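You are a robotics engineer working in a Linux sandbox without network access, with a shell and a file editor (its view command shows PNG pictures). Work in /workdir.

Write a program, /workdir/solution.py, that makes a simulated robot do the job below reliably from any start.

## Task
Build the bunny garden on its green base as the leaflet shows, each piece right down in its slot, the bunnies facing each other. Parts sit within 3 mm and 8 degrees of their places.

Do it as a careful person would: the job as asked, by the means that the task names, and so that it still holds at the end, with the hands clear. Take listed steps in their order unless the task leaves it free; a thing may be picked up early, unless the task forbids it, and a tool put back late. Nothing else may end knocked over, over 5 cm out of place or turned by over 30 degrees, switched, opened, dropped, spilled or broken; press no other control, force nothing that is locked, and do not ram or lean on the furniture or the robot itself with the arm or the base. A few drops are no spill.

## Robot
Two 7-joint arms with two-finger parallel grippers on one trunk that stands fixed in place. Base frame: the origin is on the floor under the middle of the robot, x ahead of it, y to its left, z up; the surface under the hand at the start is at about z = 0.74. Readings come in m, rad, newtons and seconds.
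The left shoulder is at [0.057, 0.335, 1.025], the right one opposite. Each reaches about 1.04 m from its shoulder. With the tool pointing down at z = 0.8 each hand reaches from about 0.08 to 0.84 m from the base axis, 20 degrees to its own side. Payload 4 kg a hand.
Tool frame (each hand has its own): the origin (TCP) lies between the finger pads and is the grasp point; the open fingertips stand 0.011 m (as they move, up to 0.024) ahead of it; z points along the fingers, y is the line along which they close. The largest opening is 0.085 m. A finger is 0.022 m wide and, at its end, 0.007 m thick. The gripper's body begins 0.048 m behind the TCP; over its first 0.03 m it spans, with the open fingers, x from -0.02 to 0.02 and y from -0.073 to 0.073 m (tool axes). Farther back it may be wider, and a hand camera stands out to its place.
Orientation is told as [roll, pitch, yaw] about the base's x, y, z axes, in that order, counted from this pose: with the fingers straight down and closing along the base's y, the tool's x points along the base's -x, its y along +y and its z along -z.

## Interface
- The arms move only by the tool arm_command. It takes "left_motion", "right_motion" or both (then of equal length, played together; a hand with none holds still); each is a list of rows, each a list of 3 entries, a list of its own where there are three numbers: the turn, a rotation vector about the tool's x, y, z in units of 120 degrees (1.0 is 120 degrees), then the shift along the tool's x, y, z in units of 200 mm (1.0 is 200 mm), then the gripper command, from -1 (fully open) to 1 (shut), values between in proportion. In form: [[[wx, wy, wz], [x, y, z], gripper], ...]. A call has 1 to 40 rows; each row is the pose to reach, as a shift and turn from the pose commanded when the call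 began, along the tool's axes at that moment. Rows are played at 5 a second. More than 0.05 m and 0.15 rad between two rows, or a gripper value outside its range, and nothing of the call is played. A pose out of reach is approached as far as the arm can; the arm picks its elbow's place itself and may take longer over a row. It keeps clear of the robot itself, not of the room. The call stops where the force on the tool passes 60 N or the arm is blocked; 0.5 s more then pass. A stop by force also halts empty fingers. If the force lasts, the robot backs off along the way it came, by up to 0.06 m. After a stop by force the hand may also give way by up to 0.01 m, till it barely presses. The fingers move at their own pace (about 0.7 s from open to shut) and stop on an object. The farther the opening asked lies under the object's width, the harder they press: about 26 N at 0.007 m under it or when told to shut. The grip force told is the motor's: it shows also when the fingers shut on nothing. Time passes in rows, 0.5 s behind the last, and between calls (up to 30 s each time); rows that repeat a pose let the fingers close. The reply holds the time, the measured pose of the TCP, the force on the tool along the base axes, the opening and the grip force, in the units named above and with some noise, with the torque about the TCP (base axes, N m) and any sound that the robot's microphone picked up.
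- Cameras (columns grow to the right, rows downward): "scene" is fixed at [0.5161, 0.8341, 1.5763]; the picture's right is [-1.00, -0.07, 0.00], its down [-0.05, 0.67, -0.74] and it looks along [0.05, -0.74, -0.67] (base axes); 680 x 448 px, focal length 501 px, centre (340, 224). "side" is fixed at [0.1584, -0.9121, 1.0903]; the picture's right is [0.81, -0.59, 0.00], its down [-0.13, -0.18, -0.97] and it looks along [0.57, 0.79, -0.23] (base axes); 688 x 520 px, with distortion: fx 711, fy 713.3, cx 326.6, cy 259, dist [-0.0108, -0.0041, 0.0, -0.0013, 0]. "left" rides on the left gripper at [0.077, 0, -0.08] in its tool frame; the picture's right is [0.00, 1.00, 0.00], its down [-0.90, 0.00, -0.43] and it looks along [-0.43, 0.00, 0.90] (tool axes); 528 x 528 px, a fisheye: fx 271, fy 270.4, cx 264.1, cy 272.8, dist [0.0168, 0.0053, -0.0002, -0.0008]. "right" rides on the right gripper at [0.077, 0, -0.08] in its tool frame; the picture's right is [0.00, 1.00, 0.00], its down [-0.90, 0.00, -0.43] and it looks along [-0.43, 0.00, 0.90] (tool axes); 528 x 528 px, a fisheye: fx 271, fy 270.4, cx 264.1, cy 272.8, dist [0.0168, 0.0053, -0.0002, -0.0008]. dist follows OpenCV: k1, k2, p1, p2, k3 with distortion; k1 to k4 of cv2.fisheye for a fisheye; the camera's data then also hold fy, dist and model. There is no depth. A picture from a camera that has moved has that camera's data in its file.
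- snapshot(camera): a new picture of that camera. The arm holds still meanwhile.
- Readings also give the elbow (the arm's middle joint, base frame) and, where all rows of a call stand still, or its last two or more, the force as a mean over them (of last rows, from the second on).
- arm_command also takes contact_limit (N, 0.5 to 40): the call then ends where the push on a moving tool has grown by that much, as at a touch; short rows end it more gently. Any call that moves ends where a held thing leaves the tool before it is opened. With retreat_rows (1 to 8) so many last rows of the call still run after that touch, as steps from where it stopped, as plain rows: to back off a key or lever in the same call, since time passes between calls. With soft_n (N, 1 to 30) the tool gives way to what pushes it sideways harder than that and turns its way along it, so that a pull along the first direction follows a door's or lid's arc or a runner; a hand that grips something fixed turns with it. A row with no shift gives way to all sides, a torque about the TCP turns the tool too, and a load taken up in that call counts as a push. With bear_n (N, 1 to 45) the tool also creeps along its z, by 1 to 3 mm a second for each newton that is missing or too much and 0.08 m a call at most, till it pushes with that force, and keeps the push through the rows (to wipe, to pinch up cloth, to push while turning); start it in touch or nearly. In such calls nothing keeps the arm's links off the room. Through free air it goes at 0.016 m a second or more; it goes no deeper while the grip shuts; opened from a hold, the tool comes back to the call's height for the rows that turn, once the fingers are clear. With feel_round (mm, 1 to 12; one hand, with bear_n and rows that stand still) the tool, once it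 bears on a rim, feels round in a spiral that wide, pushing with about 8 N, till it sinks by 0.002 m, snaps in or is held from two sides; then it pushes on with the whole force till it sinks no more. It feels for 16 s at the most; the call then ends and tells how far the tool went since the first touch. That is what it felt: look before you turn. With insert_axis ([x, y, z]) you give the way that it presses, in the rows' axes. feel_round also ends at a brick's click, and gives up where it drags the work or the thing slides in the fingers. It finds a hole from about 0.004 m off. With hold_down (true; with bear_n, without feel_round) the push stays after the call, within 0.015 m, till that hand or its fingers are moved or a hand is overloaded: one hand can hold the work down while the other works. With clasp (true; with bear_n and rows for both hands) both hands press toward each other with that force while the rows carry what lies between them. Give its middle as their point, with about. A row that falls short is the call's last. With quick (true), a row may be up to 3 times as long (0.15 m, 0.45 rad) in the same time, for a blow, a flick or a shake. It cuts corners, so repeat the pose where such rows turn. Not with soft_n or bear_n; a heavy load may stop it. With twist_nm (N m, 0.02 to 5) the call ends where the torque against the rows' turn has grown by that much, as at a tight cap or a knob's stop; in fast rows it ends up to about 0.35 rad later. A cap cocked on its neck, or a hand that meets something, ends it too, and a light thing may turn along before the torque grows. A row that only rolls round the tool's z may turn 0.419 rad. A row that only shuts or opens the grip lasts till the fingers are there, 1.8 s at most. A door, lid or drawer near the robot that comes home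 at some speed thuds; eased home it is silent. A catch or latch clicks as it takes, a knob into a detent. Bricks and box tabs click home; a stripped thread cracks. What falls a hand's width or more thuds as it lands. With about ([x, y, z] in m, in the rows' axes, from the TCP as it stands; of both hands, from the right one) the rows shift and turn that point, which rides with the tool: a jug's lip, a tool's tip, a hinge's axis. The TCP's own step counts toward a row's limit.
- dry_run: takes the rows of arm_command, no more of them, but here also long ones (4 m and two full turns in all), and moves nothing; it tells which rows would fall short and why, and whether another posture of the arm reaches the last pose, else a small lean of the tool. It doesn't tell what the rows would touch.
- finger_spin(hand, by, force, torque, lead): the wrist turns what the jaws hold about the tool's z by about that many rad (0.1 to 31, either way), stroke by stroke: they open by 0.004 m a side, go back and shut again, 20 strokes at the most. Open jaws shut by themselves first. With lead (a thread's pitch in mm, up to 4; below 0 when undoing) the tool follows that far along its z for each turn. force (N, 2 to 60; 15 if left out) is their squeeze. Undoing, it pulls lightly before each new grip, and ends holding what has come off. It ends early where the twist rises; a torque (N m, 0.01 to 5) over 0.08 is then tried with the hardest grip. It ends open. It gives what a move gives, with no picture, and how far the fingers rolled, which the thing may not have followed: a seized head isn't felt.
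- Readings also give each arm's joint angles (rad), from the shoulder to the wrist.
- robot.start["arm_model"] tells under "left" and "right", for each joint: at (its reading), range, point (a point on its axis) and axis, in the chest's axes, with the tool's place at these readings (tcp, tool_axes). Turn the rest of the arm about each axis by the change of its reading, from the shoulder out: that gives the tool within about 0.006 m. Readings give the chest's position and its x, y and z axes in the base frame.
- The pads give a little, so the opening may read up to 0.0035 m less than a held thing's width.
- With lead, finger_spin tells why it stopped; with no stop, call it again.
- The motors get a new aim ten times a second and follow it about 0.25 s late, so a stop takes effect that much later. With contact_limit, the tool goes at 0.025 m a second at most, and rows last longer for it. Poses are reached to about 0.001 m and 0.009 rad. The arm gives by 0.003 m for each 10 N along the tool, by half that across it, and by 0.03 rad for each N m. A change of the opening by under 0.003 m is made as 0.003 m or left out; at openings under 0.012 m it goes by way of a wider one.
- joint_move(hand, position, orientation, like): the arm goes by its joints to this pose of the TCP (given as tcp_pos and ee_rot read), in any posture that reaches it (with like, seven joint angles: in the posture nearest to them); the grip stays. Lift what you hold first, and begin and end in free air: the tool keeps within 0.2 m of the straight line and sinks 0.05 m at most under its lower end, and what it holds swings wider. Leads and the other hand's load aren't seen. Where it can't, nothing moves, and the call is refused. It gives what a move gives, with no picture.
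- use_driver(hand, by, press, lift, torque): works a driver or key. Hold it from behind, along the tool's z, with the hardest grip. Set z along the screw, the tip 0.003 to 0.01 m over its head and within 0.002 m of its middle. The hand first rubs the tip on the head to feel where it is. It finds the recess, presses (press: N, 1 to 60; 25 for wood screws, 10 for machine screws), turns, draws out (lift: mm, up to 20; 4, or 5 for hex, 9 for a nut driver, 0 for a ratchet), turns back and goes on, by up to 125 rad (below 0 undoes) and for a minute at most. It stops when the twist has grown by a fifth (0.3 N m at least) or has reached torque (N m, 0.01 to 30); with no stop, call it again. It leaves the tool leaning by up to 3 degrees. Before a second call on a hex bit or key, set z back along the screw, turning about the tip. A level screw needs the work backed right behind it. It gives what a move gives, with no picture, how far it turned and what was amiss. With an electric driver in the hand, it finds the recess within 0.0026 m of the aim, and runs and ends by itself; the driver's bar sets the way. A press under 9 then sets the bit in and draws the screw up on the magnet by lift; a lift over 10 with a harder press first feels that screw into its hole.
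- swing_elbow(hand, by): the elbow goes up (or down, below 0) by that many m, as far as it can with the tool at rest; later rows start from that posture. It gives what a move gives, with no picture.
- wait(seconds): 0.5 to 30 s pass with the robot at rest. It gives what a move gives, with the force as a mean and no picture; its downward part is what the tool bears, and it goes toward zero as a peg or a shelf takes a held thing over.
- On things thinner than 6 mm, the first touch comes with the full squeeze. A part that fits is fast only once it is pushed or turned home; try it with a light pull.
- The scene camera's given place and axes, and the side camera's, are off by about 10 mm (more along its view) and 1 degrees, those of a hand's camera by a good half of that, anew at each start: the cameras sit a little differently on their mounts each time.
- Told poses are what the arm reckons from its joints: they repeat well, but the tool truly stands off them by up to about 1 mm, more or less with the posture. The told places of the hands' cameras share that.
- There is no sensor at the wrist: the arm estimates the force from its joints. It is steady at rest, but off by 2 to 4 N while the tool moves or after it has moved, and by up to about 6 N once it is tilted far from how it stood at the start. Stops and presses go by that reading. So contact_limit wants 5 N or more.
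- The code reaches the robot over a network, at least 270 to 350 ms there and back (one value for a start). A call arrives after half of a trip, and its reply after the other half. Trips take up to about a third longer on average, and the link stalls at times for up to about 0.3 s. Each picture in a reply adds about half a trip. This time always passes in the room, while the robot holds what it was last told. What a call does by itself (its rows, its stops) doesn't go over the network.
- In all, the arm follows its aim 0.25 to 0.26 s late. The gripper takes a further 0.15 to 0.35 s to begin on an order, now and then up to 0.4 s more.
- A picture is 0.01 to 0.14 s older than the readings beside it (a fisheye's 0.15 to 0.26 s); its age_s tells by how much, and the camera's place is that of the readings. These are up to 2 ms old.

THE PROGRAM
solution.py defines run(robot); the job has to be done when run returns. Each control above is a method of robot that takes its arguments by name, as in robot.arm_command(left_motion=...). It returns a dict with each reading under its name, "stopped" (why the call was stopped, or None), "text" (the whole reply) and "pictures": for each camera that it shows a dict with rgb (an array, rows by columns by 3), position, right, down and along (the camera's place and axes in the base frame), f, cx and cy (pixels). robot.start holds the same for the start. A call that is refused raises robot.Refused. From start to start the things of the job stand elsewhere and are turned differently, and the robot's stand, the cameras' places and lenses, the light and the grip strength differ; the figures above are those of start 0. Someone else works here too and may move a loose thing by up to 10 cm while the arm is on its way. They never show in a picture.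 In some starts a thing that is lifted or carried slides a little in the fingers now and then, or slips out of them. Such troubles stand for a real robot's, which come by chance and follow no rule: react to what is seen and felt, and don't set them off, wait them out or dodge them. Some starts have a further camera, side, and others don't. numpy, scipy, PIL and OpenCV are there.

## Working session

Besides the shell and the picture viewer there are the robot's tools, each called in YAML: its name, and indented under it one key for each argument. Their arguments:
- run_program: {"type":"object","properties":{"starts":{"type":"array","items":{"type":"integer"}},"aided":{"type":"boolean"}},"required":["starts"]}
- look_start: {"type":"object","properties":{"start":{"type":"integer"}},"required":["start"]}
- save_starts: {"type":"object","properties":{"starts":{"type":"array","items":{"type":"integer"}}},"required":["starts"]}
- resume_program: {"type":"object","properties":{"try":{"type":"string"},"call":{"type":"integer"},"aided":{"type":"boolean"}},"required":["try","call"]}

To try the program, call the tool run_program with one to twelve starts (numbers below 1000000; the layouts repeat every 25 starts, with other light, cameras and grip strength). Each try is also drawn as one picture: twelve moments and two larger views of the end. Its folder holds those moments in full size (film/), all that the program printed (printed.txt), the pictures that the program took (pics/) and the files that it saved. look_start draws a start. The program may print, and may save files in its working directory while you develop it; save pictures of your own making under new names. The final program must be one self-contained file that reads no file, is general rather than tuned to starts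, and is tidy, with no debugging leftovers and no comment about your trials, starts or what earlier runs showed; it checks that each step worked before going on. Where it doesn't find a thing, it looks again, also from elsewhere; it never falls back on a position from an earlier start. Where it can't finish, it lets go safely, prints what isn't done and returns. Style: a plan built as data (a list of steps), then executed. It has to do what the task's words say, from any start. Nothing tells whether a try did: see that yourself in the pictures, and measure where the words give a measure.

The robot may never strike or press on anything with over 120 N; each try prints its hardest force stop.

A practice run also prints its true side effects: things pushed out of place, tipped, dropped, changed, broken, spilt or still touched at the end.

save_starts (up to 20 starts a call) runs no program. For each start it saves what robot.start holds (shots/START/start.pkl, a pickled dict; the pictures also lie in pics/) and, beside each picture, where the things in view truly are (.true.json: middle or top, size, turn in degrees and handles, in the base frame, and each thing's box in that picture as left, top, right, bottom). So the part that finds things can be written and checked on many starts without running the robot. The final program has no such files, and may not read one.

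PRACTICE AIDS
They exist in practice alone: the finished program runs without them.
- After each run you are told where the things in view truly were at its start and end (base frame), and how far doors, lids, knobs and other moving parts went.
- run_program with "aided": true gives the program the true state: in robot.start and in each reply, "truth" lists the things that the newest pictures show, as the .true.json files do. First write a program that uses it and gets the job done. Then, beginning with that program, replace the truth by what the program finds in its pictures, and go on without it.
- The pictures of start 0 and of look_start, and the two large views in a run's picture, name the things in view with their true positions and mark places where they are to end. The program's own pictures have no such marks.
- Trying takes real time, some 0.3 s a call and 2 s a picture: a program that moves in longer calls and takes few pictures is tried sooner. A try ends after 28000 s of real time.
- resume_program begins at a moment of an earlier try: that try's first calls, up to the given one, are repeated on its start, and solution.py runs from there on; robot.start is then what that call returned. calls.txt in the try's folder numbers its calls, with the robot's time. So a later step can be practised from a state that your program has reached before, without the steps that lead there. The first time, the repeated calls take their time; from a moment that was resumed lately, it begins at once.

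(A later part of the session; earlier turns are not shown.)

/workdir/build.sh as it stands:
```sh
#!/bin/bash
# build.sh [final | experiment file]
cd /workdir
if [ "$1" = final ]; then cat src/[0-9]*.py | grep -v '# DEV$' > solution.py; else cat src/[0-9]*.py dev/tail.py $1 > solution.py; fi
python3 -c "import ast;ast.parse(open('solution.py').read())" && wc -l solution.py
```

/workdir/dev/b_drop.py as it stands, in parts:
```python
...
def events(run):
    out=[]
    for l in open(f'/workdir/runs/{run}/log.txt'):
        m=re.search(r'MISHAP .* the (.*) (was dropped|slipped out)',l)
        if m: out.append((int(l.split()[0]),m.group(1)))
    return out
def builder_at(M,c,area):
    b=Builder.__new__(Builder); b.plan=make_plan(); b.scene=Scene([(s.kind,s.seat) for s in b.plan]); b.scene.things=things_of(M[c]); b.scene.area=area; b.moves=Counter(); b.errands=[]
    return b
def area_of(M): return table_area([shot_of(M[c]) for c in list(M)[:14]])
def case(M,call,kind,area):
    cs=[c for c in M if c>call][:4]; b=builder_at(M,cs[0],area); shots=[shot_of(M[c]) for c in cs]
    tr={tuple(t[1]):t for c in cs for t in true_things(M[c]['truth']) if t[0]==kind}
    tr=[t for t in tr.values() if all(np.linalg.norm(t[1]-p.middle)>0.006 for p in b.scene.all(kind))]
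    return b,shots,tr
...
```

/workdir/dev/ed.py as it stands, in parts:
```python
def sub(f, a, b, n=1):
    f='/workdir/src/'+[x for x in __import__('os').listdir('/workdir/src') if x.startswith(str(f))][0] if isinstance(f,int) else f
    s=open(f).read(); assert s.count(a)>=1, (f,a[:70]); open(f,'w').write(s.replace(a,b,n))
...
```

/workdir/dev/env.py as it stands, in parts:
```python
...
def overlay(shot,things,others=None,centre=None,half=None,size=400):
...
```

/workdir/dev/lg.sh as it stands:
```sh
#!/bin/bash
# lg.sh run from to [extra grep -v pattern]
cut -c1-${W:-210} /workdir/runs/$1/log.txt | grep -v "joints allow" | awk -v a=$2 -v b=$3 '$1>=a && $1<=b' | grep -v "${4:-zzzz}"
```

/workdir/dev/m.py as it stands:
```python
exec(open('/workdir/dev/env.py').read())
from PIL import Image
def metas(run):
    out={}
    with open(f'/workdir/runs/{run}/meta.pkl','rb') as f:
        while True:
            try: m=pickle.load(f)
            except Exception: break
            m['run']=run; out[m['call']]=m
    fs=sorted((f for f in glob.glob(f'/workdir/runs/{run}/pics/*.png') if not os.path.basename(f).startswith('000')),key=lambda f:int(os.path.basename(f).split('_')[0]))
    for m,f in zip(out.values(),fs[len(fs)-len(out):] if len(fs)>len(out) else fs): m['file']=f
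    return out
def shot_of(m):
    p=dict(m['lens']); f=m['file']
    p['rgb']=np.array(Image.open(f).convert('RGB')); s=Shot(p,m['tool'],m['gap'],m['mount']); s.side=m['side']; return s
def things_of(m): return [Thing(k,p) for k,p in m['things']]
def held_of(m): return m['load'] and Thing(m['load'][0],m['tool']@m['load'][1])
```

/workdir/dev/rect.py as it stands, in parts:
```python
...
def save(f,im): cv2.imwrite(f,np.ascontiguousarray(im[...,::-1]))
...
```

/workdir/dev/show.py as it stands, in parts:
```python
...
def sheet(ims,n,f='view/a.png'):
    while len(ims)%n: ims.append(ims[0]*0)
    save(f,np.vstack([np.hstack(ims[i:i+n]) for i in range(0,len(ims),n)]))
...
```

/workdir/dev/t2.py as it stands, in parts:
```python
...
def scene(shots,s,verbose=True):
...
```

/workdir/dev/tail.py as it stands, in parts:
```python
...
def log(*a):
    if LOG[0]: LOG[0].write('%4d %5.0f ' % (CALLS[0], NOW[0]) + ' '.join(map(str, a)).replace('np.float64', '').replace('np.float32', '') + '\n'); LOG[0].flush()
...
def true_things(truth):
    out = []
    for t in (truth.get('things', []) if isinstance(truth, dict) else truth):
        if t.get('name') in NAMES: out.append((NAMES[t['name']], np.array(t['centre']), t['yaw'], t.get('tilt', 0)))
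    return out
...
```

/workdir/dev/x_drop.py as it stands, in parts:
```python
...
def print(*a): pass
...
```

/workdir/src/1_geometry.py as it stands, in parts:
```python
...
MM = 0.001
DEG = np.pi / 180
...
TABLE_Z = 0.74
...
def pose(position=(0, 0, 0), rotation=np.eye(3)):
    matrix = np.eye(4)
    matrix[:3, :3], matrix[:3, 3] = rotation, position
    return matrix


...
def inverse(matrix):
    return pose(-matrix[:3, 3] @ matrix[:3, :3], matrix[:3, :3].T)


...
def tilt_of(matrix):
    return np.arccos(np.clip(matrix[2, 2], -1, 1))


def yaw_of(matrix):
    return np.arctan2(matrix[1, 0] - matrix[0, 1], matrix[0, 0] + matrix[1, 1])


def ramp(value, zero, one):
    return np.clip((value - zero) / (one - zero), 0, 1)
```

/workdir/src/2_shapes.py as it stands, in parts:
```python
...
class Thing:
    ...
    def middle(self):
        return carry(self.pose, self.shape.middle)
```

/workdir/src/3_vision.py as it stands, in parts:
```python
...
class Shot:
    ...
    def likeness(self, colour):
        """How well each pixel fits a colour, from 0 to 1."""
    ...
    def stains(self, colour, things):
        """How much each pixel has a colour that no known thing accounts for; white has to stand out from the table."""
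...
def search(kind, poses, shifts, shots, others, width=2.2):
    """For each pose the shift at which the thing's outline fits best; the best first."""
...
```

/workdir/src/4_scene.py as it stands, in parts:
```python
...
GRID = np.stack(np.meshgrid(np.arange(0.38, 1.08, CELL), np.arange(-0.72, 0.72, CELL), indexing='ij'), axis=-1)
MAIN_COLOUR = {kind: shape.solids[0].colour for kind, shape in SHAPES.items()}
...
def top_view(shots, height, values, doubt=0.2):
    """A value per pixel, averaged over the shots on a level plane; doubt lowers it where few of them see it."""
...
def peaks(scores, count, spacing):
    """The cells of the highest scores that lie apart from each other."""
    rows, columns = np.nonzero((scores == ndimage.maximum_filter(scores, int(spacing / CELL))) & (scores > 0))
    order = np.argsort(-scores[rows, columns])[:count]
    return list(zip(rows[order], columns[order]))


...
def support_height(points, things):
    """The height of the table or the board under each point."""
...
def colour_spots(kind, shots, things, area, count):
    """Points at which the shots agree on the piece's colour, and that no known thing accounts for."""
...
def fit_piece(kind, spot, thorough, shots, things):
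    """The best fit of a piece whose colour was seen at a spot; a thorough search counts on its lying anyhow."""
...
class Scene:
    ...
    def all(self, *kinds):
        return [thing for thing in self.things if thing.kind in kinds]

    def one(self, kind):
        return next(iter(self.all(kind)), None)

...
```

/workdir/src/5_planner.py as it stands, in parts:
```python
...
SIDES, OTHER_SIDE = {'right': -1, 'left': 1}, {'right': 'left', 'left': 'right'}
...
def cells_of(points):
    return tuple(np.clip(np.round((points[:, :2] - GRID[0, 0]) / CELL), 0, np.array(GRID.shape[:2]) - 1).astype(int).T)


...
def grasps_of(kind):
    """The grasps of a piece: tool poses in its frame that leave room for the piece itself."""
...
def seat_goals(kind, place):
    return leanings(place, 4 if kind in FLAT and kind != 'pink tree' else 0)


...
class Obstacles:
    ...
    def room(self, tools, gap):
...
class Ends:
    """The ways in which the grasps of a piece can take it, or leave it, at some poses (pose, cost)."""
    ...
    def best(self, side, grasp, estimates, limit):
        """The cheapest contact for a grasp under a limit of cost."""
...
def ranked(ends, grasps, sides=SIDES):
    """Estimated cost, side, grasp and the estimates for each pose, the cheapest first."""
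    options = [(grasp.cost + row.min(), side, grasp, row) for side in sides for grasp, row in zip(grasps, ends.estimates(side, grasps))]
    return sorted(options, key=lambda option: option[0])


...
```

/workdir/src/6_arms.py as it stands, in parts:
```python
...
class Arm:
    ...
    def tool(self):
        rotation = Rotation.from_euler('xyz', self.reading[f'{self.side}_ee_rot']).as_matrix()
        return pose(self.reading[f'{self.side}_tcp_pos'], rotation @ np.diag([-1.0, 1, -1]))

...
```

```bash
cd /workdir && grep hardship runs/021_start34/log.txt; cat > /tmp/t1.py <<'E'
exec(open('/workdir/dev/b_drop.py').read().split("if __name__")[0])
M=metas('021_start34'); area=area_of(M)
print([c for c in M if 315<c<460])
for c in (323,327,449):
    if c not in M: continue
    b=builder_at(M,c,area); step=b.plan[8]; base=b.scene.one('base')
    print(c,[(t.kind,np.round((inverse(base.pose)@t.pose)[:3,3]/MM,1), round(tilt_of(t.pose)/DEG,1)) for t in b.scene.things if t.kind in('door','window','roof','green tree','pink tree','leaflet')], base.pose[:3,3])
    goals=seat_goals('fence',base.pose@step.seat)
    for side in SIDES:
        ends=Ends('fence',goals,b.scene.things,True); out=[]
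        for est,s,g,row in ranked(ends,grasps_of('fence'),[side]):
            d=ends.best(side,g,row,60)
            if d: out.append((round(g.cost+d.cost,1),np.round(g.tool[:3,3]/MM),round(np.arccos(-g.tool[2,2])/DEG),round(ends.obstacles.room(np.array([d.tool]),d.opening)/MM,1)))
        print(side,len(out),sorted(out,key=lambda o:o[0])[:4])
E
python /tmp/t1.py
```

```text
  29    66 hardship [0.  0.  0.  0.  0.  0.  0.  0.  0.6 0.  0.  0.  0.  0.  0.  0. ]
[322, 323, 327, 329, 336, 339, 340, 348, 351, 352, 360, 363, 364, 372, 375, 376, 384, 387, 388, 396, 399, 400, 414, 416, 418, 420, 423, 425, 427, 429, 431, 433, 435, 438, 440, 442, 444, 446, 448, 450, 452, 454]
323 [('leaflet', array([-40. , 136.5,   5.5]), np.float64(0.1)), ('door', array([-58.3,   0.9,  10.1]), np.float64(0.3)), ('window', array([-58. ,  47.3,   9.9]), np.float64(0.6)), ('roof', array([-58.8,  24.3,  90.9]), np.float64(2.8)), ('green tree', array([61.9, 24.9, 10.9]), np.float64(0.3)), ('pink tree', array([62. , 25.1, 11.2]), np.float64(0.5))] [0.68  0.066 0.74 ]
right 0 []
left 0 []
327 [('leaflet', array([-39.7, 136.2,   4.9]), np.float64(0.1)), ('door', array([-58.3,   0.9,  10.1]), np.float64(0.2)), ('window', array([-58. ,  47.3,   9.9]), np.float64(0.8)), ('roof', array([-58.8,  24.3,  90.9]), np.float64(2.7)), ('green tree', array([61.9, 24.9, 10.9]), np.float64(0.4)), ('pink tree', array([62. , 25.1, 11.2]), np.float64(0.5))] [0.68  0.066 0.741]
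right 0 []
left 0 []
```

```bash
cd /workdir && cat > /tmp/t1.py <<'E'
exec(open('/workdir/dev/b_drop.py').read().split("if __name__")[0])
M=metas('021_start34'); area=area_of(M)
def show(b,tag):
    step=b.plan[8]; base=b.scene.one('base')
    goals=seat_goals('fence',base.pose@step.seat)
    for side in SIDES:
        ends=Ends('fence',goals,b.scene.things,True); out=[]
        for est,s,g,row in ranked(ends,grasps_of('fence'),[side]):
            d=ends.best(side,g,row,60)
            if d: out.append((round(float(g.cost+d.cost),1),np.round(g.tool[:3,3]/MM).tolist(),round(np.arccos(-g.tool[2,2])/DEG),round(float(ends.obstacles.room(np.array([d.tool]),d.opening)/MM),1)))
        print(tag,side,len(out),sorted(out,key=lambda o:o[0])[:4])
for c in (33,35,37,323,448,450,452):
    if c not in M: continue
    b=builder_at(M,c,area); base=b.scene.one('base')
    print(c,[(t.kind,np.round((inverse(base.pose)@t.pose)[:3,3]/MM,1).tolist(), round(float(tilt_of(t.pose)/DEG),1), round(float(yaw_of(inverse(base.pose)@t.pose)/DEG),1)) for t in b.scene.things if t.kind in('roof','leaflet')], base.pose[:3,3])
    if c>300: show(b,c)
for k in ('roof','leaflet'):
    b=builder_at(M,323,area); b.scene.things=[t for t in b.scene.things if t.kind!=k]; show(b,'no '+k)
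print([t for t in (M[323]['truth']['things'] if isinstance(M[323]['truth'],dict) else M[323]['truth']) if 'leaf' in t['name'] or 'roof' in t['name']])
E
python /tmp/t1.py; grep -n "leaflet" src/2_shapes.py; ls runs/021_start34/film
```

```text
33 [('leaflet', [-40.0, 136.9, 5.7], 0.1, 85.5), ('roof', [354.9, 75.4, 40.1], 5.9, 84.9)] [0.68  0.066 0.74 ]
323 [('leaflet', [-40.0, 136.5, 5.5], 0.1, 85.6), ('roof', [-58.8, 24.3, 90.9], 2.8, 177.2)] [0.68  0.066 0.74 ]
323 right 0 []
323 left 0 []
448 [('leaflet', [-40.0, 137.7, 5.0], 0.1, 85.6), ('roof', [-58.6, 24.7, 90.9], 0.5, -180.0)] [0.679 0.066 0.74 ]
448 right 0 []
448 left 134 [(7.1, [-46.0, 0.0, 51.0], 30, 2.5), (7.1, [46.0, 0.0, 51.0], 30, 2.5), (7.1, [-47.0, 0.0, 50.0], 38, 2.5), (7.1, [47.0, 0.0, 50.0], 38, 2.5)]
450 [('leaflet', [-40.0, 137.7, 5.0], 0.1, 85.6), ('roof', [-58.6, 24.7, 90.9], 0.5, -180.0)] [0.679 0.066 0.74 ]
450 right 0 []
450 left 134 [(7.1, [-46.0, 0.0, 51.0], 30, 2.5), (7.1, [46.0, 0.0, 51.0], 30, 2.5), (7.1, [-47.0, 0.0, 50.0], 38, 2.5), (7.1, [47.0, 0.0, 50.0], 38, 2.5)]
452 [('leaflet', [-40.0, 137.7, 5.0], 0.1, 85.6), ('roof', [-58.4, 25.0, 91.2], 0.7, 179.9)] [0.679 0.066 0.74 ]
452 right 0 []
452 left 120 [(7.2, [-30.0, 0.0, 52.0], 38, 2.2), (7.2, [30.0, 0.0, 52.0], 38, 2.2), (7.3, [-32.0, 0.0, 51.0], 45, 2.2), (7.3, [32.0, 0.0, 51.0], 45, 2.2)]
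no roof right 4 [(6.0, [-30.0, 0.0, 59.0], 38, 3.5), (6.0, [30.0, 0.0, 59.0], 38, 3.5), (6.6, [-30.0, 0.0, 52.0], 38, 3.0), (6.6, [30.0, 0.0, 52.0], 38, 3.0)]
no roof left 222 [(1.5, [-30.0, 0.0, 52.0], 38, 5.3), (1.5, [30.0, 0.0, 52.0], 38, 5.3), (1.5, [-44.0, 0.0, 52.0], 23, 5.4), (1.5, [44.0, 0.0, 52.0], 23, 5.4)]
no leaflet right 0 []
no leaflet left 0 []
[{'name': 'hutch roof', 'centre': [0.705, 0.124, 0.822], 'size': [0.086, 0.066, 0.054], 'yaw': -90.0, 'tilt': 0, 'foot_top_z': [0.795, 0.849]}]
209:    'leaflet': Shape([Solid([(x, y, z) for x, z in ((0, 0), (146, 258), (148, 257), (2, 0)) for y in (-210, 210)],
216:FIXTURES = (*BOARDS, 'leaflet')
00_0s.png
01_55s.png
02_126s.png
03_211s.png
04_299s.png
05_468s.png
06_651s.png
07_947s.png
08_1124s.png
09_1385s.png
10_1624s.png
11_1901s.png
```

```bash
cd /workdir && cat > /tmp/t2.py <<'E'
import re,glob,collections,numpy as np
D=collections.defaultdict(list)
for f in glob.glob('runs/02[01]_*/log.txt'):
    name=None
    for l in open(f):
        m=re.search(r'DROP (.*?) [\d.]+ at',l)
        if m: name=m.group(1)
        m=re.search(r'placed ([\d.]+) (\d+) \[(.*?)\] ([\d.]+) \| vs truth \[(.*?)\] y(-?\d+) t(\d+)/(\d+)',l)
        if m:
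            k=name.split()[-1] if 'fence' in name else re.sub(r' \d','',name)
            D[k].append((float(m.group(4)),abs(int(m.group(6))),int(m.group(7)),int(m.group(8))))
for k,v in D.items():
    v=np.array(v); print(k,len(v),'angle off nominal mean/max',v[:,0].mean().round(1),v[:,0].max(),'yaw err',v[:,1].mean().round(1),v[:,1].max(),'est tilt',v[:,2].mean().round(1),v[:,2].max(),'true tilt',v[:,3].mean().round(1),v[:,3].max())
E
python /tmp/t2.py; grep -h hardship runs/02[01]_*/log.txt | cut -c12-; grep -n "def blend" -A6 src/1_geometry.py
```

```text
door wall 16 angle off nominal mean/max 0.6 1.1 yaw err 0.2 1.0 est tilt 0.4 1.0 true tilt 0.2 1.0
window wall 16 angle off nominal mean/max 0.6 1.3 yaw err 0.2 1.0 est tilt 0.2 1.0 true tilt 0.0 0.0
roof 18 angle off nominal mean/max 0.7 1.4 yaw err 0.1 1.0 est tilt 0.5 1.0 true tilt 0.0 0.0
green tree 16 angle off nominal mean/max 0.4 1.3 yaw err 0.1 1.0 est tilt 0.2 1.0 true tilt 0.1 1.0
pink tree 16 angle off nominal mean/max 0.4 0.9 yaw err 0.2 1.0 est tilt 0.0 0.0 true tilt 0.0 0.0
black bunny 17 angle off nominal mean/max 1.1 1.7 yaw err 0.9 2.0 est tilt 0.8 1.0 true tilt 0.0 0.0
beige bunny 25 angle off nominal mean/max 1.2 4.3 yaw err 0.7 2.0 est tilt 8.8 105.0 true tilt 8.2 103.0
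fence 56 angle off nominal mean/max 0.5 1.1 yaw err 0.1 1.0 est tilt 0.3 1.0 true tilt 0.0 0.0
carrot 56 angle off nominal mean/max 0.9 1.9 yaw err 0.0 0.0 est tilt 0.9 2.0 true tilt 0.0 0.0
hardship [0.  0.  0.  0.  0.  0.  0.  0.  0.  0.  8.5 0.  0.  0.  0.  0. ]
hardship [0. 0. 0. 0. 0. 0. 0. 0. 0. 0. 1. 0. 0. 0. 0. 0.]
hardship [0. 0. 0. 0. 0. 0. 0. 0. 0. 0. 0. 0. 0. 0. 0. 0.]
hardship [0. 0. 0. 0. 0. 0. 0. 0. 0. 0. 0. 0. 0. 0. 0. 0.]
hardship [0.  0.  0.  0.  0.  8.5 0.  0.  8.5 8.5 0.  0.  0.  0.  0.  0. ]
hardship [0. 0. 0. 0. 0. 0. 0. 0. 0. 0. 0. 0. 0. 0. 0. 0.]
hardship [0.  0.  0.  0.  0.  0.  8.5 0.  0.  0.  1.3 0.  0.  0.  0.  0. ]
hardship [0.  0.  0.  0.  0.  0.  0.  0.  0.2 0.  0.  0.  0.  0.  0.  0. ]
hardship [0.  0.  0.  0.  0.  0.  0.  0.  0.  0.  8.5 0.  0.  0.  0.  0. ]
hardship [0.  0.  0.  0.  0.  0.  0.  0.  1.8 0.  0.  0.  0.  0.  0.  0. ]
hardship [0.  0.  0.  0.  0.  0.  0.  0.  0.2 0.  0.  0.  0.  0.  0.  0. ]
hardship [0.  0.  0.  0.  0.  0.  0.  0.  0.4 0.  0.  0.  0.  0.  0.  0. ]
hardship [0. 0. 0. 0. 0. 0. 0. 0. 0. 0. 0. 0. 0. 0. 0. 0.]
hardship [0.  0.  0.  0.  0.  0.  0.  0.  0.  0.  1.1 0.  0.  0.  0.  0. ]
hardship [0. 0. 0. 0. 0. 0. 0. 0. 0. 0. 0. 0. 0. 0. 0. 0.]
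hardship [0.  0.  0.  0.  0.  0.  0.  0.  0.6 0.  0.  0.  0.  0.  0.  0. ]
74:def blend(a, b, share):
75-    turn = spin_of(b[:3, :3] @ a[:3, :3].T)
76-    return pose(a[:3, 3] + (b[:3, 3] - a[:3, 3]) * share, spin(turn * share) @ a[:3, :3])
77-
78-
79-def apart(a, b):
80-    """Distance and angle between two poses."""
```

```bash
cd /workdir && W=200 dev/lg.sh 021_start34 404 452 "shot\|board\|doubt \[\]" | grep -v "refit \(carrot\|door\|window\|egg\|green\|pink\|black\|beige\|roof\)" | head -40;  W=200 dev/lg.sh 021_start34 530 570 "shot\|board\|doubt \[\]" | grep -v "refit \(carrot\|door\|window\|egg\|green\|pink\|black\|beige\|roof\)" | head -40
```

```text
 406   876      parked right [ 0.188  0.239  0.716  1.686 -0.166  1.279  0.564]
 406   876 MISHAP back left fence the fence keeps sliding in the fingers
 420   904    refit fence 0.69 230 [-0.1  0.   0.2]
 420   904 scene lacks {'fence': 1} seated XXXXXXXX........
 421   926      parked left [-0.288  0.208  0.113  1.682 -0.028  1.251  0.408]
 436   951      parked right [ 0.267  0.248  0.813  1.693 -0.185  1.278  0.59 ]
 436   951 UNWIND right [ 0.267  0.248  0.813  1.693 -0.185  1.278  0.59 ]
 450   976    refit fence 0.61 395 [-0.1 -0.2 -0.3]
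 450   976    refit fence 0.67 437 [ 0.1 -0.  -0.6]
 450   976    refit fence 0.67 463 [-0.1 -0.  -0.1]
 450   976 scene lacks {} seated XXXXXXXX........
 450   976 PICK fence left cost 7.8 w6 tip [18.  0. 39.] lean 23 | pick 0.0 at [0.618 0.4   0.742] tilt 0 open 18 back q [1.2 0.9] r 0.576 | drop 6.9 q [ 1.5 -1.7] r 0.724
 530  1165    placed 0.67 476 [ 0.2  0.1 -0.1] 0.4 | vs truth [-0.4 -0.3  0.1] y0 t0/0
 531  1171      parked right [-0.307  0.206  0.089  1.681 -0.023  1.248  0.407]
 531  1171 PICK fence left cost 4.7 w6 tip [-9.  0. 42.] lean 105 | pick 2.0 at [ 0.494 -0.406  0.828] tilt 150 open 18 back q [0.8 2. ] r 0.630 | drop 2.0 q [0.8 2. ] r 0.630
 533  1177    doubt [('fence', (0.11), 82)]
 535  1183    seen 0.17 191 [-0.1  0.6 -0. ] [-0.6  0.5  0.4] | vs truth [-276.9 -417.5   23.9] y5 t150/0
 535  1183 MISHAP right fence the fence is not where it was
 537  1191      parked left [-0.396  0.209 -0.023  1.679  0.     1.255  0.372]
 545  1204    refit fence 0.16 1031 [ 0.8 -1.6  1.8]
 545  1204 scene lacks {} seated XXXXXXXXXXX.....
 545  1204 PICK fence right cost 1.0 w6 tip [-19.   0.  31.] lean 15 | pick 0.3 at [ 0.458 -0.397  0.736] tilt 3 open 22 back q [ 0.8 -1.8] r 0.456 | drop 0.5 q [0.8 0.9] r 0.601
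 549  1224    seen 0.45 224 [ 0.5  0.1 -0. ] [ 0.  -0.3  0. ] | vs truth [-296.3 -407.4  -14.1] y3 t2/0
 552  1230    grip 0.0 [ 0.2 -0.6  0.2]
 554  1234 MISHAP right fence the fingers did not get hold of the fence
 563  1247    refit fence 0.32 824 [-0.3 -0.6 -1.6]
 563  1247 scene lacks {} seated XXXXXXXXXXX.....
 563  1247 PICK fence right cost 1.0 w6 tip [19.  0. 31.] lean 15 | pick 0.2 at [ 0.458 -0.397  0.734] tilt 3 open 23 back q [ 0.8 -1.8] r 0.458 | drop 0.5 q [0.8 0.9] r 0.601
 567  1258    seen 0.45 225 [0.5 0.1 0. ] [ 0.  -0.2 -0.3] | vs truth [-296.4 -407.6  -15.7] y2 t3/0
 570  1264    grip 0.0 [ 0.1  0.3 -0. ]
```

```bash
cd /workdir && cat > /tmp/t3.py <<'E'
exec(open('/workdir/dev/m.py').read())
M=metas('021_start34')
ims=[]
for c in (414,416,418,420):
    s=shot_of(M[c]); ims.append(overlay(s,[],things_of(M[c]),np.array([0.518,0.112,0.76]),0.1,400))
for c in [c for c in M if 538<c<=549][:4]:
    s=shot_of(M[c]); T=things_of(M[549]); f=[t for t in T if t.kind=='fence' and t.middle[1]<-0.3]
    ims.append(overlay(s,f,[t for t in T if t not in f],f[0].middle,0.1,400))
sheet(ims,4)
print([ (t[1],t[2],t[3]) for c in (414,416,418,420) for t in true_things(M[c]['truth']) if t[0]=='fence' and t[1][1]<0.3])
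E
python /tmp/t3.py
```

```text
[(array([0.518, 0.112, 0.769]), 0.0, 0), (array([0.518, 0.112, 0.769]), 0.0, 0), (array([0.518, 0.112, 0.769]), 0.0, 0), (array([0.518, 0.112, 0.769]), 0.0, 0)]
```

View /workdir/view/a.png

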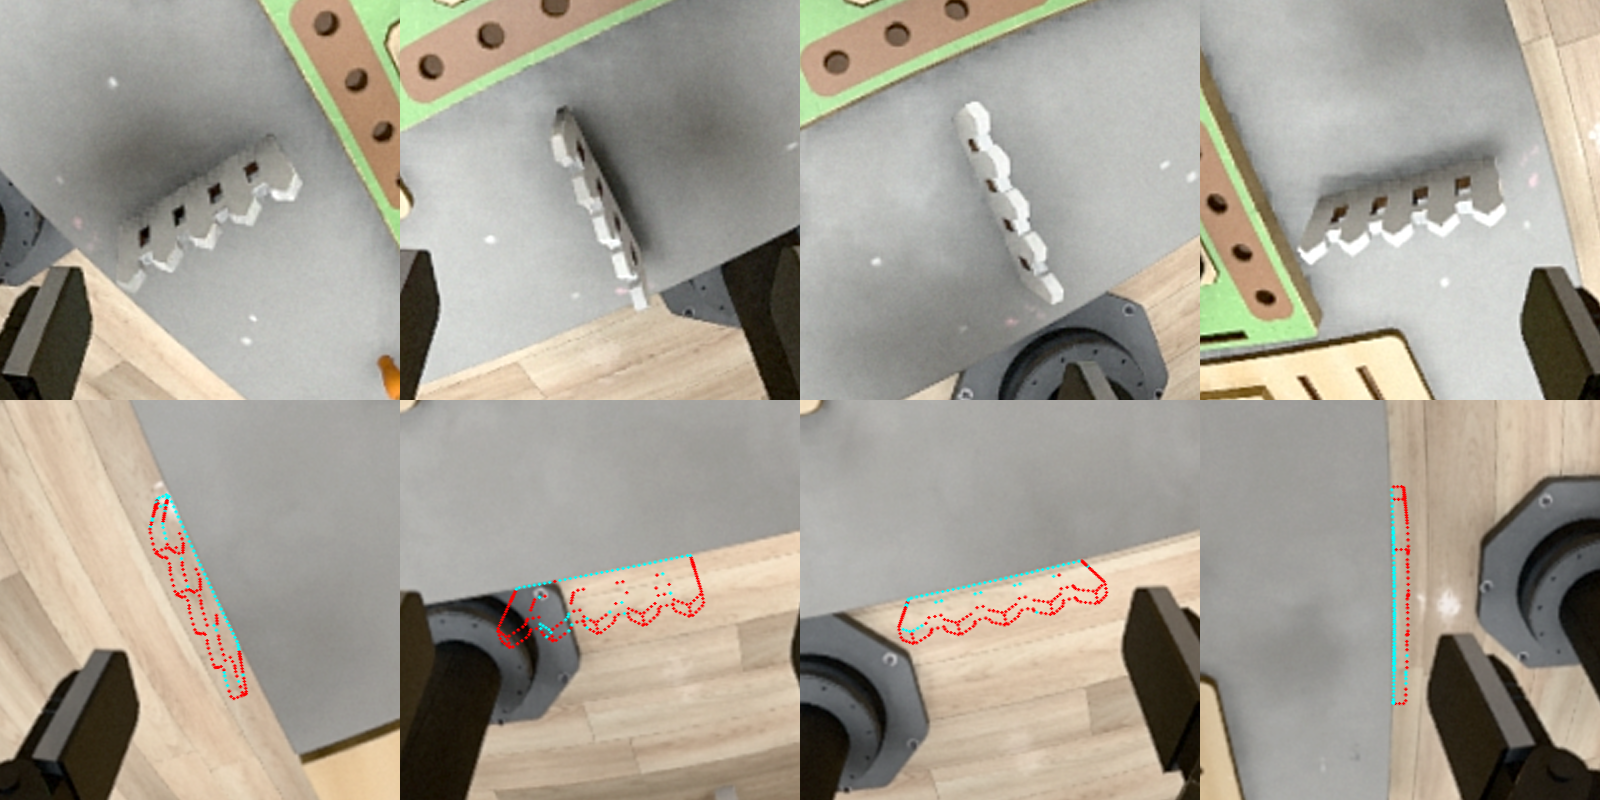

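```bash
cd /workdir && cat dev/ed.py && cat > /tmp/t4.py <<'E'
exec(open('/workdir/dev/b_drop.py').read().split("if __name__")[0])
M=metas('021_start34'); area=area_of(M)
b=builder_at(M,414,area); shots=[shot_of(M[c]) for c in (414,416,418,420)]
things=b.scene.things
print(np.round(colour_spots('fence',shots,things,area,6),3))
values = [shot.stains(MAIN_COLOUR['fence'], things) for shot in shots]
heights = TABLE_Z + np.array([6, 18, 30, 42, 54]) * MM
for blur in (1.2,2,4):
    views = [ndimage.gaussian_filter(top_view(shots, height, values, 0.8), blur) for height in heights]
    scores = np.max(views, axis=0)
    scores = (scores - 0.7 * ndimage.uniform_filter(scores, int(20 + 10 * blur))) * (area > 0)
    print(blur,[(np.round(np.r_[GRID[cell], heights[np.argmax(views, axis=0)[cell]]],3).tolist(),round(float(scores[cell]),2),round(float(area[cell]),3)) for cell in peaks(scores, 6, 0.04)])
for spot in ([0.518,0.112,0.77],[0.53,0.112,0.794],[0.49,0.112,0.794]):
    f=fit_piece('fence',np.array(spot),True,shots,things); print(f.support,Thing('fence',f.pose).middle)
print(area[cells_of(np.array([[0.458,-0.4,0],[0.518,0.112,0],[0.494,-0.406,0]]))])
Image.fromarray(np.uint8(np.hstack(values)*255)).save('/workdir/view/a.png')
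E
python /tmp/t4.py; grep -n "def likeness" -A32 src/3_vision.py
```

```text
def sub(f, a, b, n=1):
    f='/workdir/src/'+[x for x in __import__('os').listdir('/workdir/src') if x.startswith(str(f))][0] if isinstance(f,int) else f
    s=open(f).read(); assert s.count(a)>=1, (f,a[:70]); open(f,'w').write(s.replace(a,b,n))
def between(f, a, b, new):
    f='/workdir/src/'+[x for x in __import__('os').listdir('/workdir/src') if x.startswith(str(f))][0] if isinstance(f,int) else f
    s=open(f).read(); i=s.index(a); j=s.index(b,i) if b else len(s); open(f,'w').write(s[:i]+new+s[j:])
[[ 0.572  0.32   0.746]
 [ 0.572  0.24   0.746]
 [ 0.64   0.232  0.746]
 [ 0.7    0.28   0.746]
 [ 0.648  0.316  0.746]
 [ 0.696 -0.012  0.794]]
1.2 [([0.56, 0.224, 0.746], 0.57, 0.125), ([0.56, 0.4, 0.746], 0.48, 0.134), ([0.56, 0.328, 0.746], 0.48, 0.132), ([0.596, 0.224, 0.746], 0.47, 0.161), ([0.644, 0.224, 0.746], 0.46, 0.209), ([0.74, 0.232, 0.746], 0.41, 0.305)]
2 [([0.564, 0.228, 0.746], 0.5, 0.13), ([0.56, 0.324, 0.746], 0.45, 0.132), ([0.596, 0.228, 0.746], 0.42, 0.161), ([0.56, 0.396, 0.746], 0.4, 0.134), ([0.644, 0.228, 0.746], 0.4, 0.209), ([0.592, 0.324, 0.746], 0.36, 0.163)]
4 [([0.572, 0.32, 0.746], 0.38, 0.143), ([0.572, 0.24, 0.746], 0.37, 0.14), ([0.64, 0.232, 0.746], 0.29, 0.205), ([0.7, 0.28, 0.746], 0.28, 0.268), ([0.648, 0.316, 0.746], 0.27, 0.217), ([0.696, -0.012, 0.794], 0.19, 0.251)]
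0.6482302694606548 [0.517 0.111 0.77 ]
0.6487948040535357 [0.517 0.111 0.77 ]
0.5353509868343249 [0.496 0.112 0.77 ]
[0.    0.076 0.028]
90:    def likeness(self, colour):
91-        """How well each pixel fits a colour, from 0 to 1."""
92-        if colour not in self.maps:
93-            hue, saturation, value = cv2.split(cv2.cvtColor(self.image, cv2.COLOR_RGB2HSV))
94-            windows = COLOURS[colour]
95-            if colour == 'beige':
96-                wood = (self.likeness('wood') > 0.9) * ramp(hue, 31, 33) * ramp(hue, 46, 42) * ramp(saturation, 0.5, 0.42)
97-                hue = hue - cv2.blur(wood * (hue - WOOD_HUE), (91, 91)) / (cv2.blur(wood, (91, 91)) + 0.03)
98-            if windows[0] != ANY:
99-                middle = np.mean(windows[0])
100-                hue = (hue - middle + 180) % 360 + middle - 180
101-            fits = [ramp(v, a, b) * ramp(v, d, c) for v, (a, b, c, d) in zip((hue, saturation, value), windows)]
102-            self.maps[colour] = np.prod(fits, axis=0).astype(np.float32)
103-        return self.maps[colour]
104-
105-    def move(self, correction):
106-        self.camera, self.tool = correction @ self.camera, correction @ self.tool
107-        self.hand.pose = self.tool
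108-
109-    def cover(self, things, colours=None):
110-        """The pixels that these things take up, or those in which they show one of these colours."""
111-        mask = np.zeros(self.image.shape[:2], np.uint8)
112-        parts = [(thing.kind in FIXTURES, carry(thing.pose, solid.wires), solid.colour)
113-                 for thing in things for solid in thing.shape.solids]
114-        parts.sort(key=lambda part: (part[0], -part[1][:, 2].max() if part[0] else np.linalg.norm(part[1].mean(0) - self.camera[:3, 3])))
115-        for _, wires, colour in reversed(parts):
116-            pixels = self.project(wires).round().astype(np.int32)
117-            cv2.fillConvexPoly(mask, cv2.convexHull(pixels), int(colours is None or colour in colours))
118-        return cv2.dilate(mask, np.ones((7, 7), np.uint8))
119-
120-    def stains(self, colour, things):
121-        """How much each pixel has a colour that no known thing accounts for; white has to stand out from the table."""
122-        values = self.likeness(colour) * (1 - self.cover(things, (colour, *MISTAKEN_FOR.get(colour, ()), 'paper')))
```

```bash
cd /workdir && sed -n 1,30p src/3_vision.py; sed -n 120,132p src/3_vision.py
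```

```text
# ---------------------------------------------------------------- pictures

# Hue (degrees), saturation and brightness (the table's is 1): each rises over the first pair and falls over the second.
ANY = (-2, -1, 998, 999)
COLOURS = {
    'lawn': ((70, 85, 130, 145), (.10, .20, .75, .9), (.1, .2, 9, 10)),
    'green': ((68, 90, 160, 175), (.25, .42, 9, 10), (.05, .12, 9, 10)),
    'soil': ((2, 10, 30, 38), (.15, .25, .65, .8), (.3, .45, 9, 10)),
    'red': ((-22, -12, 14, 22), (.25, .42, 9, 10), (.1, .2, 9, 10)),
    'pink': ((-65, -48, 3, 18), (.05, .13, .7, .85), (.15, .3, 9, 10)),
    'blue': ((170, 185, 225, 240), (.12, .25, 9, 10), (.12, .25, 9, 10)),
    'purple': ((240, 255, 300, 320), (.08, .17, 9, 10), (.04, .1, 9, 10)),
    'band': (ANY, (-2, -1, .2, .35), (.1, .2, 9, 10)),
    'orange': ((10, 18, 40, 48), (.55, .72, 9, 10), (.2, .4, 9, 10)),
    'wood': ((18, 28, 52, 66), (.08, .17, .8, .95), (.1, .25, 9, 10)),
    'beige': ((23, 27, 32, 34), (.12, .22, .68, .82), (.5, .8, 9, 10)),
    'black': (ANY, ANY, (-2, -1, .38, .62)),
    'white': (ANY, (-2, -1, .19, .29), (.3, .5, 9, 10)),
    'paper': (ANY, (-2, -1, .1, .2), (.95, 1.15, 9, 10)),
    'table': (ANY, (-2, -1, .1, .17), (.45, .6, 9, 10)),
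}
WOOD_HUE = 35.3
ALIKE = {'wood': ('beige',), 'black': ('table',), 'green': ('lawn',), 'lawn': ('green',),
         'white': ('paper', 'table', 'wood'), 'band': ('table', 'wood')}
MISTAKEN_FOR = {'beige': ('orange', 'soil'), 'wood': ('beige', 'orange'), 'pink': ('red',)}


def look_up(image, pixels):
    grid = pixels.reshape(-1, pixels.shape[-2], 2).astype(np.float32)
    def stains(self, colour, things):
        """How much each pixel has a colour that no known thing accounts for; white has to stand out from the table."""
        values = self.likeness(colour) * (1 - self.cover(things, (colour, *MISTAKEN_FOR.get(colour, ()), 'paper')))
        if colour == 'white':
            covered, brightness = self.cover(things), self.image.mean(-1)
            bare = values * self.unblocked * (1 - covered)
            table = cv2.blur(bare * brightness, (131, 131)) / (cv2.blur(bare, (131, 131)) + 1e-6)
            values *= np.maximum(cv2.erode(covered, np.ones((11, 11), np.uint8)), ramp(brightness - table, 0.06, 0.2))
        return values

    @cached_property
    def image_with_beige(self):
        return np.dstack([self.image, 0.2 * cv2.GaussianBlur(self.likeness('beige'), (0, 0), 0.8)])
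```

View /workdir/view/a.png

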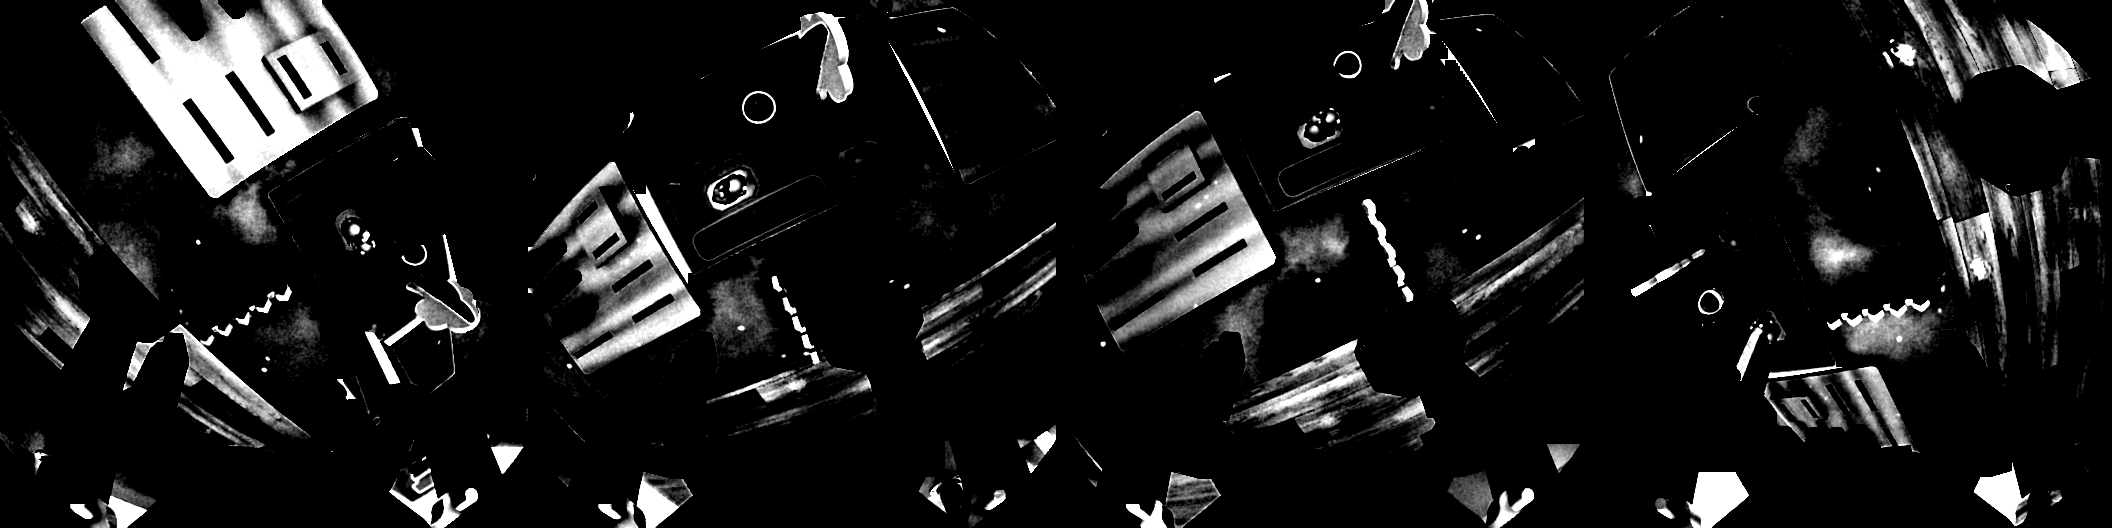

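```bash
cd /workdir && cp -r src /tmp/src_021 && cat > /tmp/e.py <<'E'
exec(open('/workdir/dev/ed.py').read())
sub(3,"""ramp(brightness - table, 0.06, 0.2))
""","""ramp(brightness - table, 0.06, 0.2))
            values *= 1 - 0.9 * self.likeness('wood')
""")
E
python /tmp/e.py; cat dev/env.py; ./build.sh; python /tmp/t4.py; grep -l "the fence \(was dropped\|slipped out\)" runs/*/log.txt | cut -d/ -f2 | tr '\n' ' '
```

```text
import glob,pickle,json,sys,time,os
os.environ.setdefault('OMP_NUM_THREADS','1'); os.environ.setdefault('OPENBLAS_NUM_THREADS','1')
for f in sorted(glob.glob('/workdir/src/[0-9]*.py')): exec(compile(open(f).read(),f,'exec'))
exec(open('/workdir/dev/tail.py').read())
np.set_printoptions(precision=3,suppress=True,linewidth=170)
def oldshot(p,mount=np.eye(4)):
    h=p['cam']; r=p['read']
    T=pose(r[h+'_tcp_pos'],Rotation.from_euler('xyz',r[h+'_ee_rot']).as_matrix()@np.diag([-1.,1,-1]))
    s=Shot(p,T,r[h+'_finger_gap'],mount); s.side=h; return s
NAMES={'garden base':'base','picket fence':'fence','hutch door wall':'door','hutch window wall':'window','hutch roof':'roof','green tree half':'green tree','pink tree half':'pink tree','wooden carrot':'carrot','black garden bunny':'black bunny','beige garden bunny':'beige bunny'}
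def truth(s):
    th={}
    for f in sorted(glob.glob(f'/workdir/shots/{s%25}/pics/*.true.json')):
        for t in json.load(open(f))['things']: th[(t['name'],tuple(t['centre']))]=t
    out=[]
    for t in th.values():
        k=NAMES[t['name']]; R=spin(Z*t['yaw']*DEG)@spin((Y if k in('carrot','roof') else X)*t['tilt']*DEG)
        o=Thing(k,pose(np.array(t['centre'])-R@SHAPES[k].middle,R)); o.tilt=t['tilt']; out.append(o)
    return out
def overlay(shot,things,others=None,centre=None,half=None,size=400):
    rgb=np.asarray(shot.lens['rgb']); rgb=(255*(rgb/255.)**.8).astype(np.uint8)
    c=np.array([264,264.]) if centre is None else shot.project(np.array(centre))
    hp=264 if half is None else half/np.linalg.norm(np.array(centre)-shot.camera[:3,3])*271
    k=size/2/hp; M=np.array([[k,0,size/2-k*c[0]],[0,k,size/2-k*c[1]]]); im=cv2.warpAffine(rgb,M,(size,size),flags=cv2.INTER_CUBIC)
    for t in things:
        for o in outlines_of(t,[shot],things if others is None else others):
            d,cl=o.offsets(2)
            for p,q,dd in zip(o.pixels,cl,d):
                u=M@np.r_[p,1]; cv2.circle(im,(int(u[0]*16),int(u[1]*16)),16,(0,255,255) if q>.4 and abs(dd)<1.2 else (255,0,0),-1,cv2.LINE_AA,4)
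    return im
def sheet(ims,n,f='/workdir/view/a.png'):
    ims=list(ims)
    while len(ims)%n: ims.append(ims[0]*0)
    cv2.imwrite(f,np.vstack([np.hstack(ims[i:i+n]) for i in range(0,len(ims),n)])[...,::-1])
2561 solution.py
[[ 0.544  0.164  0.746]
 [ 0.696 -0.012  0.794]
 [ 0.816 -0.196  0.746]
 [ 0.524  0.12   0.794]]
1.2 [([0.536, 0.112, 0.794], 0.33, 0.096), ([0.688, -0.008, 0.794], 0.32, 0.243), ([0.516, 0.112, 0.794], 0.31, 0.076), ([0.496, 0.112, 0.794], 0.3, 0.056), ([0.824, -0.204, 0.746], 0.29, 0.256), ([0.648, 0.104, 0.782], 0.28, 0.208)]
2 [([0.692, -0.008, 0.794], 0.28, 0.247), ([0.824, -0.2, 0.746], 0.25, 0.256), ([0.56, 0.176, 0.746], 0.24, 0.124), ([0.528, 0.116, 0.794], 0.21, 0.088), ([0.876, 0.016, 0.758], 0.2, 0.204), ([0.78, -0.048, 0.746], 0.17, 0.3)]
4 [([0.544, 0.164, 0.746], 0.2, 0.108), ([0.696, -0.012, 0.794], 0.18, 0.251), ([0.816, -0.196, 0.746], 0.16, 0.264), ([0.524, 0.12, 0.794], 0.15, 0.084), ([0.884, 0.016, 0.746], 0.09, 0.196), ([0.648, 0.208, 0.746], 0.09, 0.212)]
0.6482302694606548 [0.517 0.111 0.77 ]
0.6487948040535357 [0.517 0.111 0.77 ]
0.5353509868343249 [0.496 0.112 0.77 ]
[0.    0.076 0.028]
015_start1 017_start10 017_start20 017_start6 017_start7 017_start8 018_start1 018_start6 019_start17 019_start19 019_start22 021_start31 
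```

```bash
cd /workdir && cat > /tmp/t5.py <<'E'
exec(open('/workdir/dev/b_drop.py').read().split("if __name__")[0])
for run in '015_start1 017_start10 017_start20 017_start6 017_start7 017_start8 018_start1 018_start6 019_start17 019_start19 019_start22 021_start31'.split():
    M=metas(run)
    try: area=area_of(M)
    except Exception as e: print(run,'no pics'); continue
    for call,kind in events(run):
        if kind!='fence' or not [c for c in M if c>call]: continue
        b,shots,tr=case(M,call,kind,area); things=b.scene.things
        if not tr: continue
        txt=''
        for disc in (0,1):
            values = [shot.stains('white', things)/(1 if disc else 1-0.9*shot.likeness('wood')) for shot in shots]
            heights = TABLE_Z + np.array([6, 18, 30, 42, 54]) * MM
            tv=[top_view(shots, height, values, 0.8) for height in heights]
            for blur in (2,3,4):
                views = [ndimage.gaussian_filter(v, blur) for v in tv]
                scores = np.max(views, axis=0)
                scores = (scores - 0.7 * ndimage.uniform_filter(scores, int(20 + 10 * blur))) * (area > 0)
                ps=peaks(scores,12,0.04)
                r=next((k for k,cell in enumerate(ps) if min(np.linalg.norm(GRID[cell]-t[1][:2]) for t in tr)<0.03),None)
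                txt+=' %s'%('  --   ' if r is None else '%2d/%.2f'%(r,scores[ps[r]]))
            txt+=' |'
        print(run,call,[(next((x.kind for x in b.scene.all('base','rack','tray') if support_height(t[1][None],[x])[0]>TABLE_Z),'table'),int(t[3])) for t in tr],txt,flush=True)
E
python /tmp/t5.py
```

```text
015_start1 568 [('rack', 5)]   0/0.48  0/0.43  0/0.38 |  3/0.30  2/0.22  2/0.17 |
017_start10 874 [('rack', 0)]   0/0.45  0/0.39  0/0.35 |  1/0.30  1/0.22  1/0.17 |
017_start10 988 [('base', 7)]    --     4/0.25  5/0.19 |  0/0.36  0/0.27  0/0.21 |
017_start20 751 [('rack', 5)]   2/0.42  0/0.39  0/0.36 |  1/0.32  1/0.24  1/0.19 |
017_start20 923 [('base', 24)]   0/0.52  0/0.46  0/0.41 |  0/0.55  0/0.49  0/0.44 |
017_start6 820 [('table', 111)]   0/0.61  0/0.58  0/0.54 |  0/0.61  0/0.58  0/0.54 |
017_start6 1272 [('table', 89), ('rack', 90)]    --     0/0.65  0/0.64 |  0/0.64  0/0.65  0/0.64 |
017_start7 924 [('base', 0)]   5/0.33  4/0.24  3/0.18 |  1/0.33  1/0.25  1/0.19 |
017_start8 722 [('rack', 90)]   0/0.60  0/0.64  0/0.64 |  0/0.64  0/0.65  0/0.62 |
017_start8 776 [('rack', 90), ('base', 0)]   0/0.54  0/0.57  0/0.58 |  1/0.30  0/0.65  0/0.61 |
018_start1 453 [('rack', 4)]   0/0.43  1/0.35  0/0.29 |  2/0.31  2/0.23  1/0.17 |
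018_start6 416 [('rack', 90)]   0/0.63  0/0.66  0/0.65 |  0/0.64  0/0.66  0/0.64 |
019_start17 847 [('base', 6)]   2/0.33  1/0.28  1/0.24 |  1/0.31  0/0.28  0/0.23 |
019_start17 899 [('rack', 0)]   0/0.47  0/0.39  0/0.34 |  1/0.32  1/0.24  1/0.19 |
019_start17 942 [('rack', 0)]   0/0.43  0/0.36  0/0.31 |  0/0.31  1/0.23  0/0.18 |
019_start19 539 [('base', 0)]   0/0.44  0/0.33  0/0.27 |  0/0.43  0/0.33  0/0.27 |
019_start19 562 [('base', 6)]   0/0.41  2/0.31  5/0.24 |  0/0.39  0/0.30  0/0.24 |
019_start22 616 [('table', 32)]    --      --      --    |   --     0/0.22  2/0.17 |
019_start22 710 [('rack', 0)]   1/0.42  0/0.35  0/0.32 |  1/0.28  2/0.20  1/0.16 |
021_start31 366 [('table', 95)]   2/0.48  0/0.50  0/0.49 |   --     0/0.55  0/0.53 |
021_start31 415 [('rack', 5)]   0/0.43  0/0.35  0/0.30 |  2/0.28  2/0.21  2/0.16 |
```

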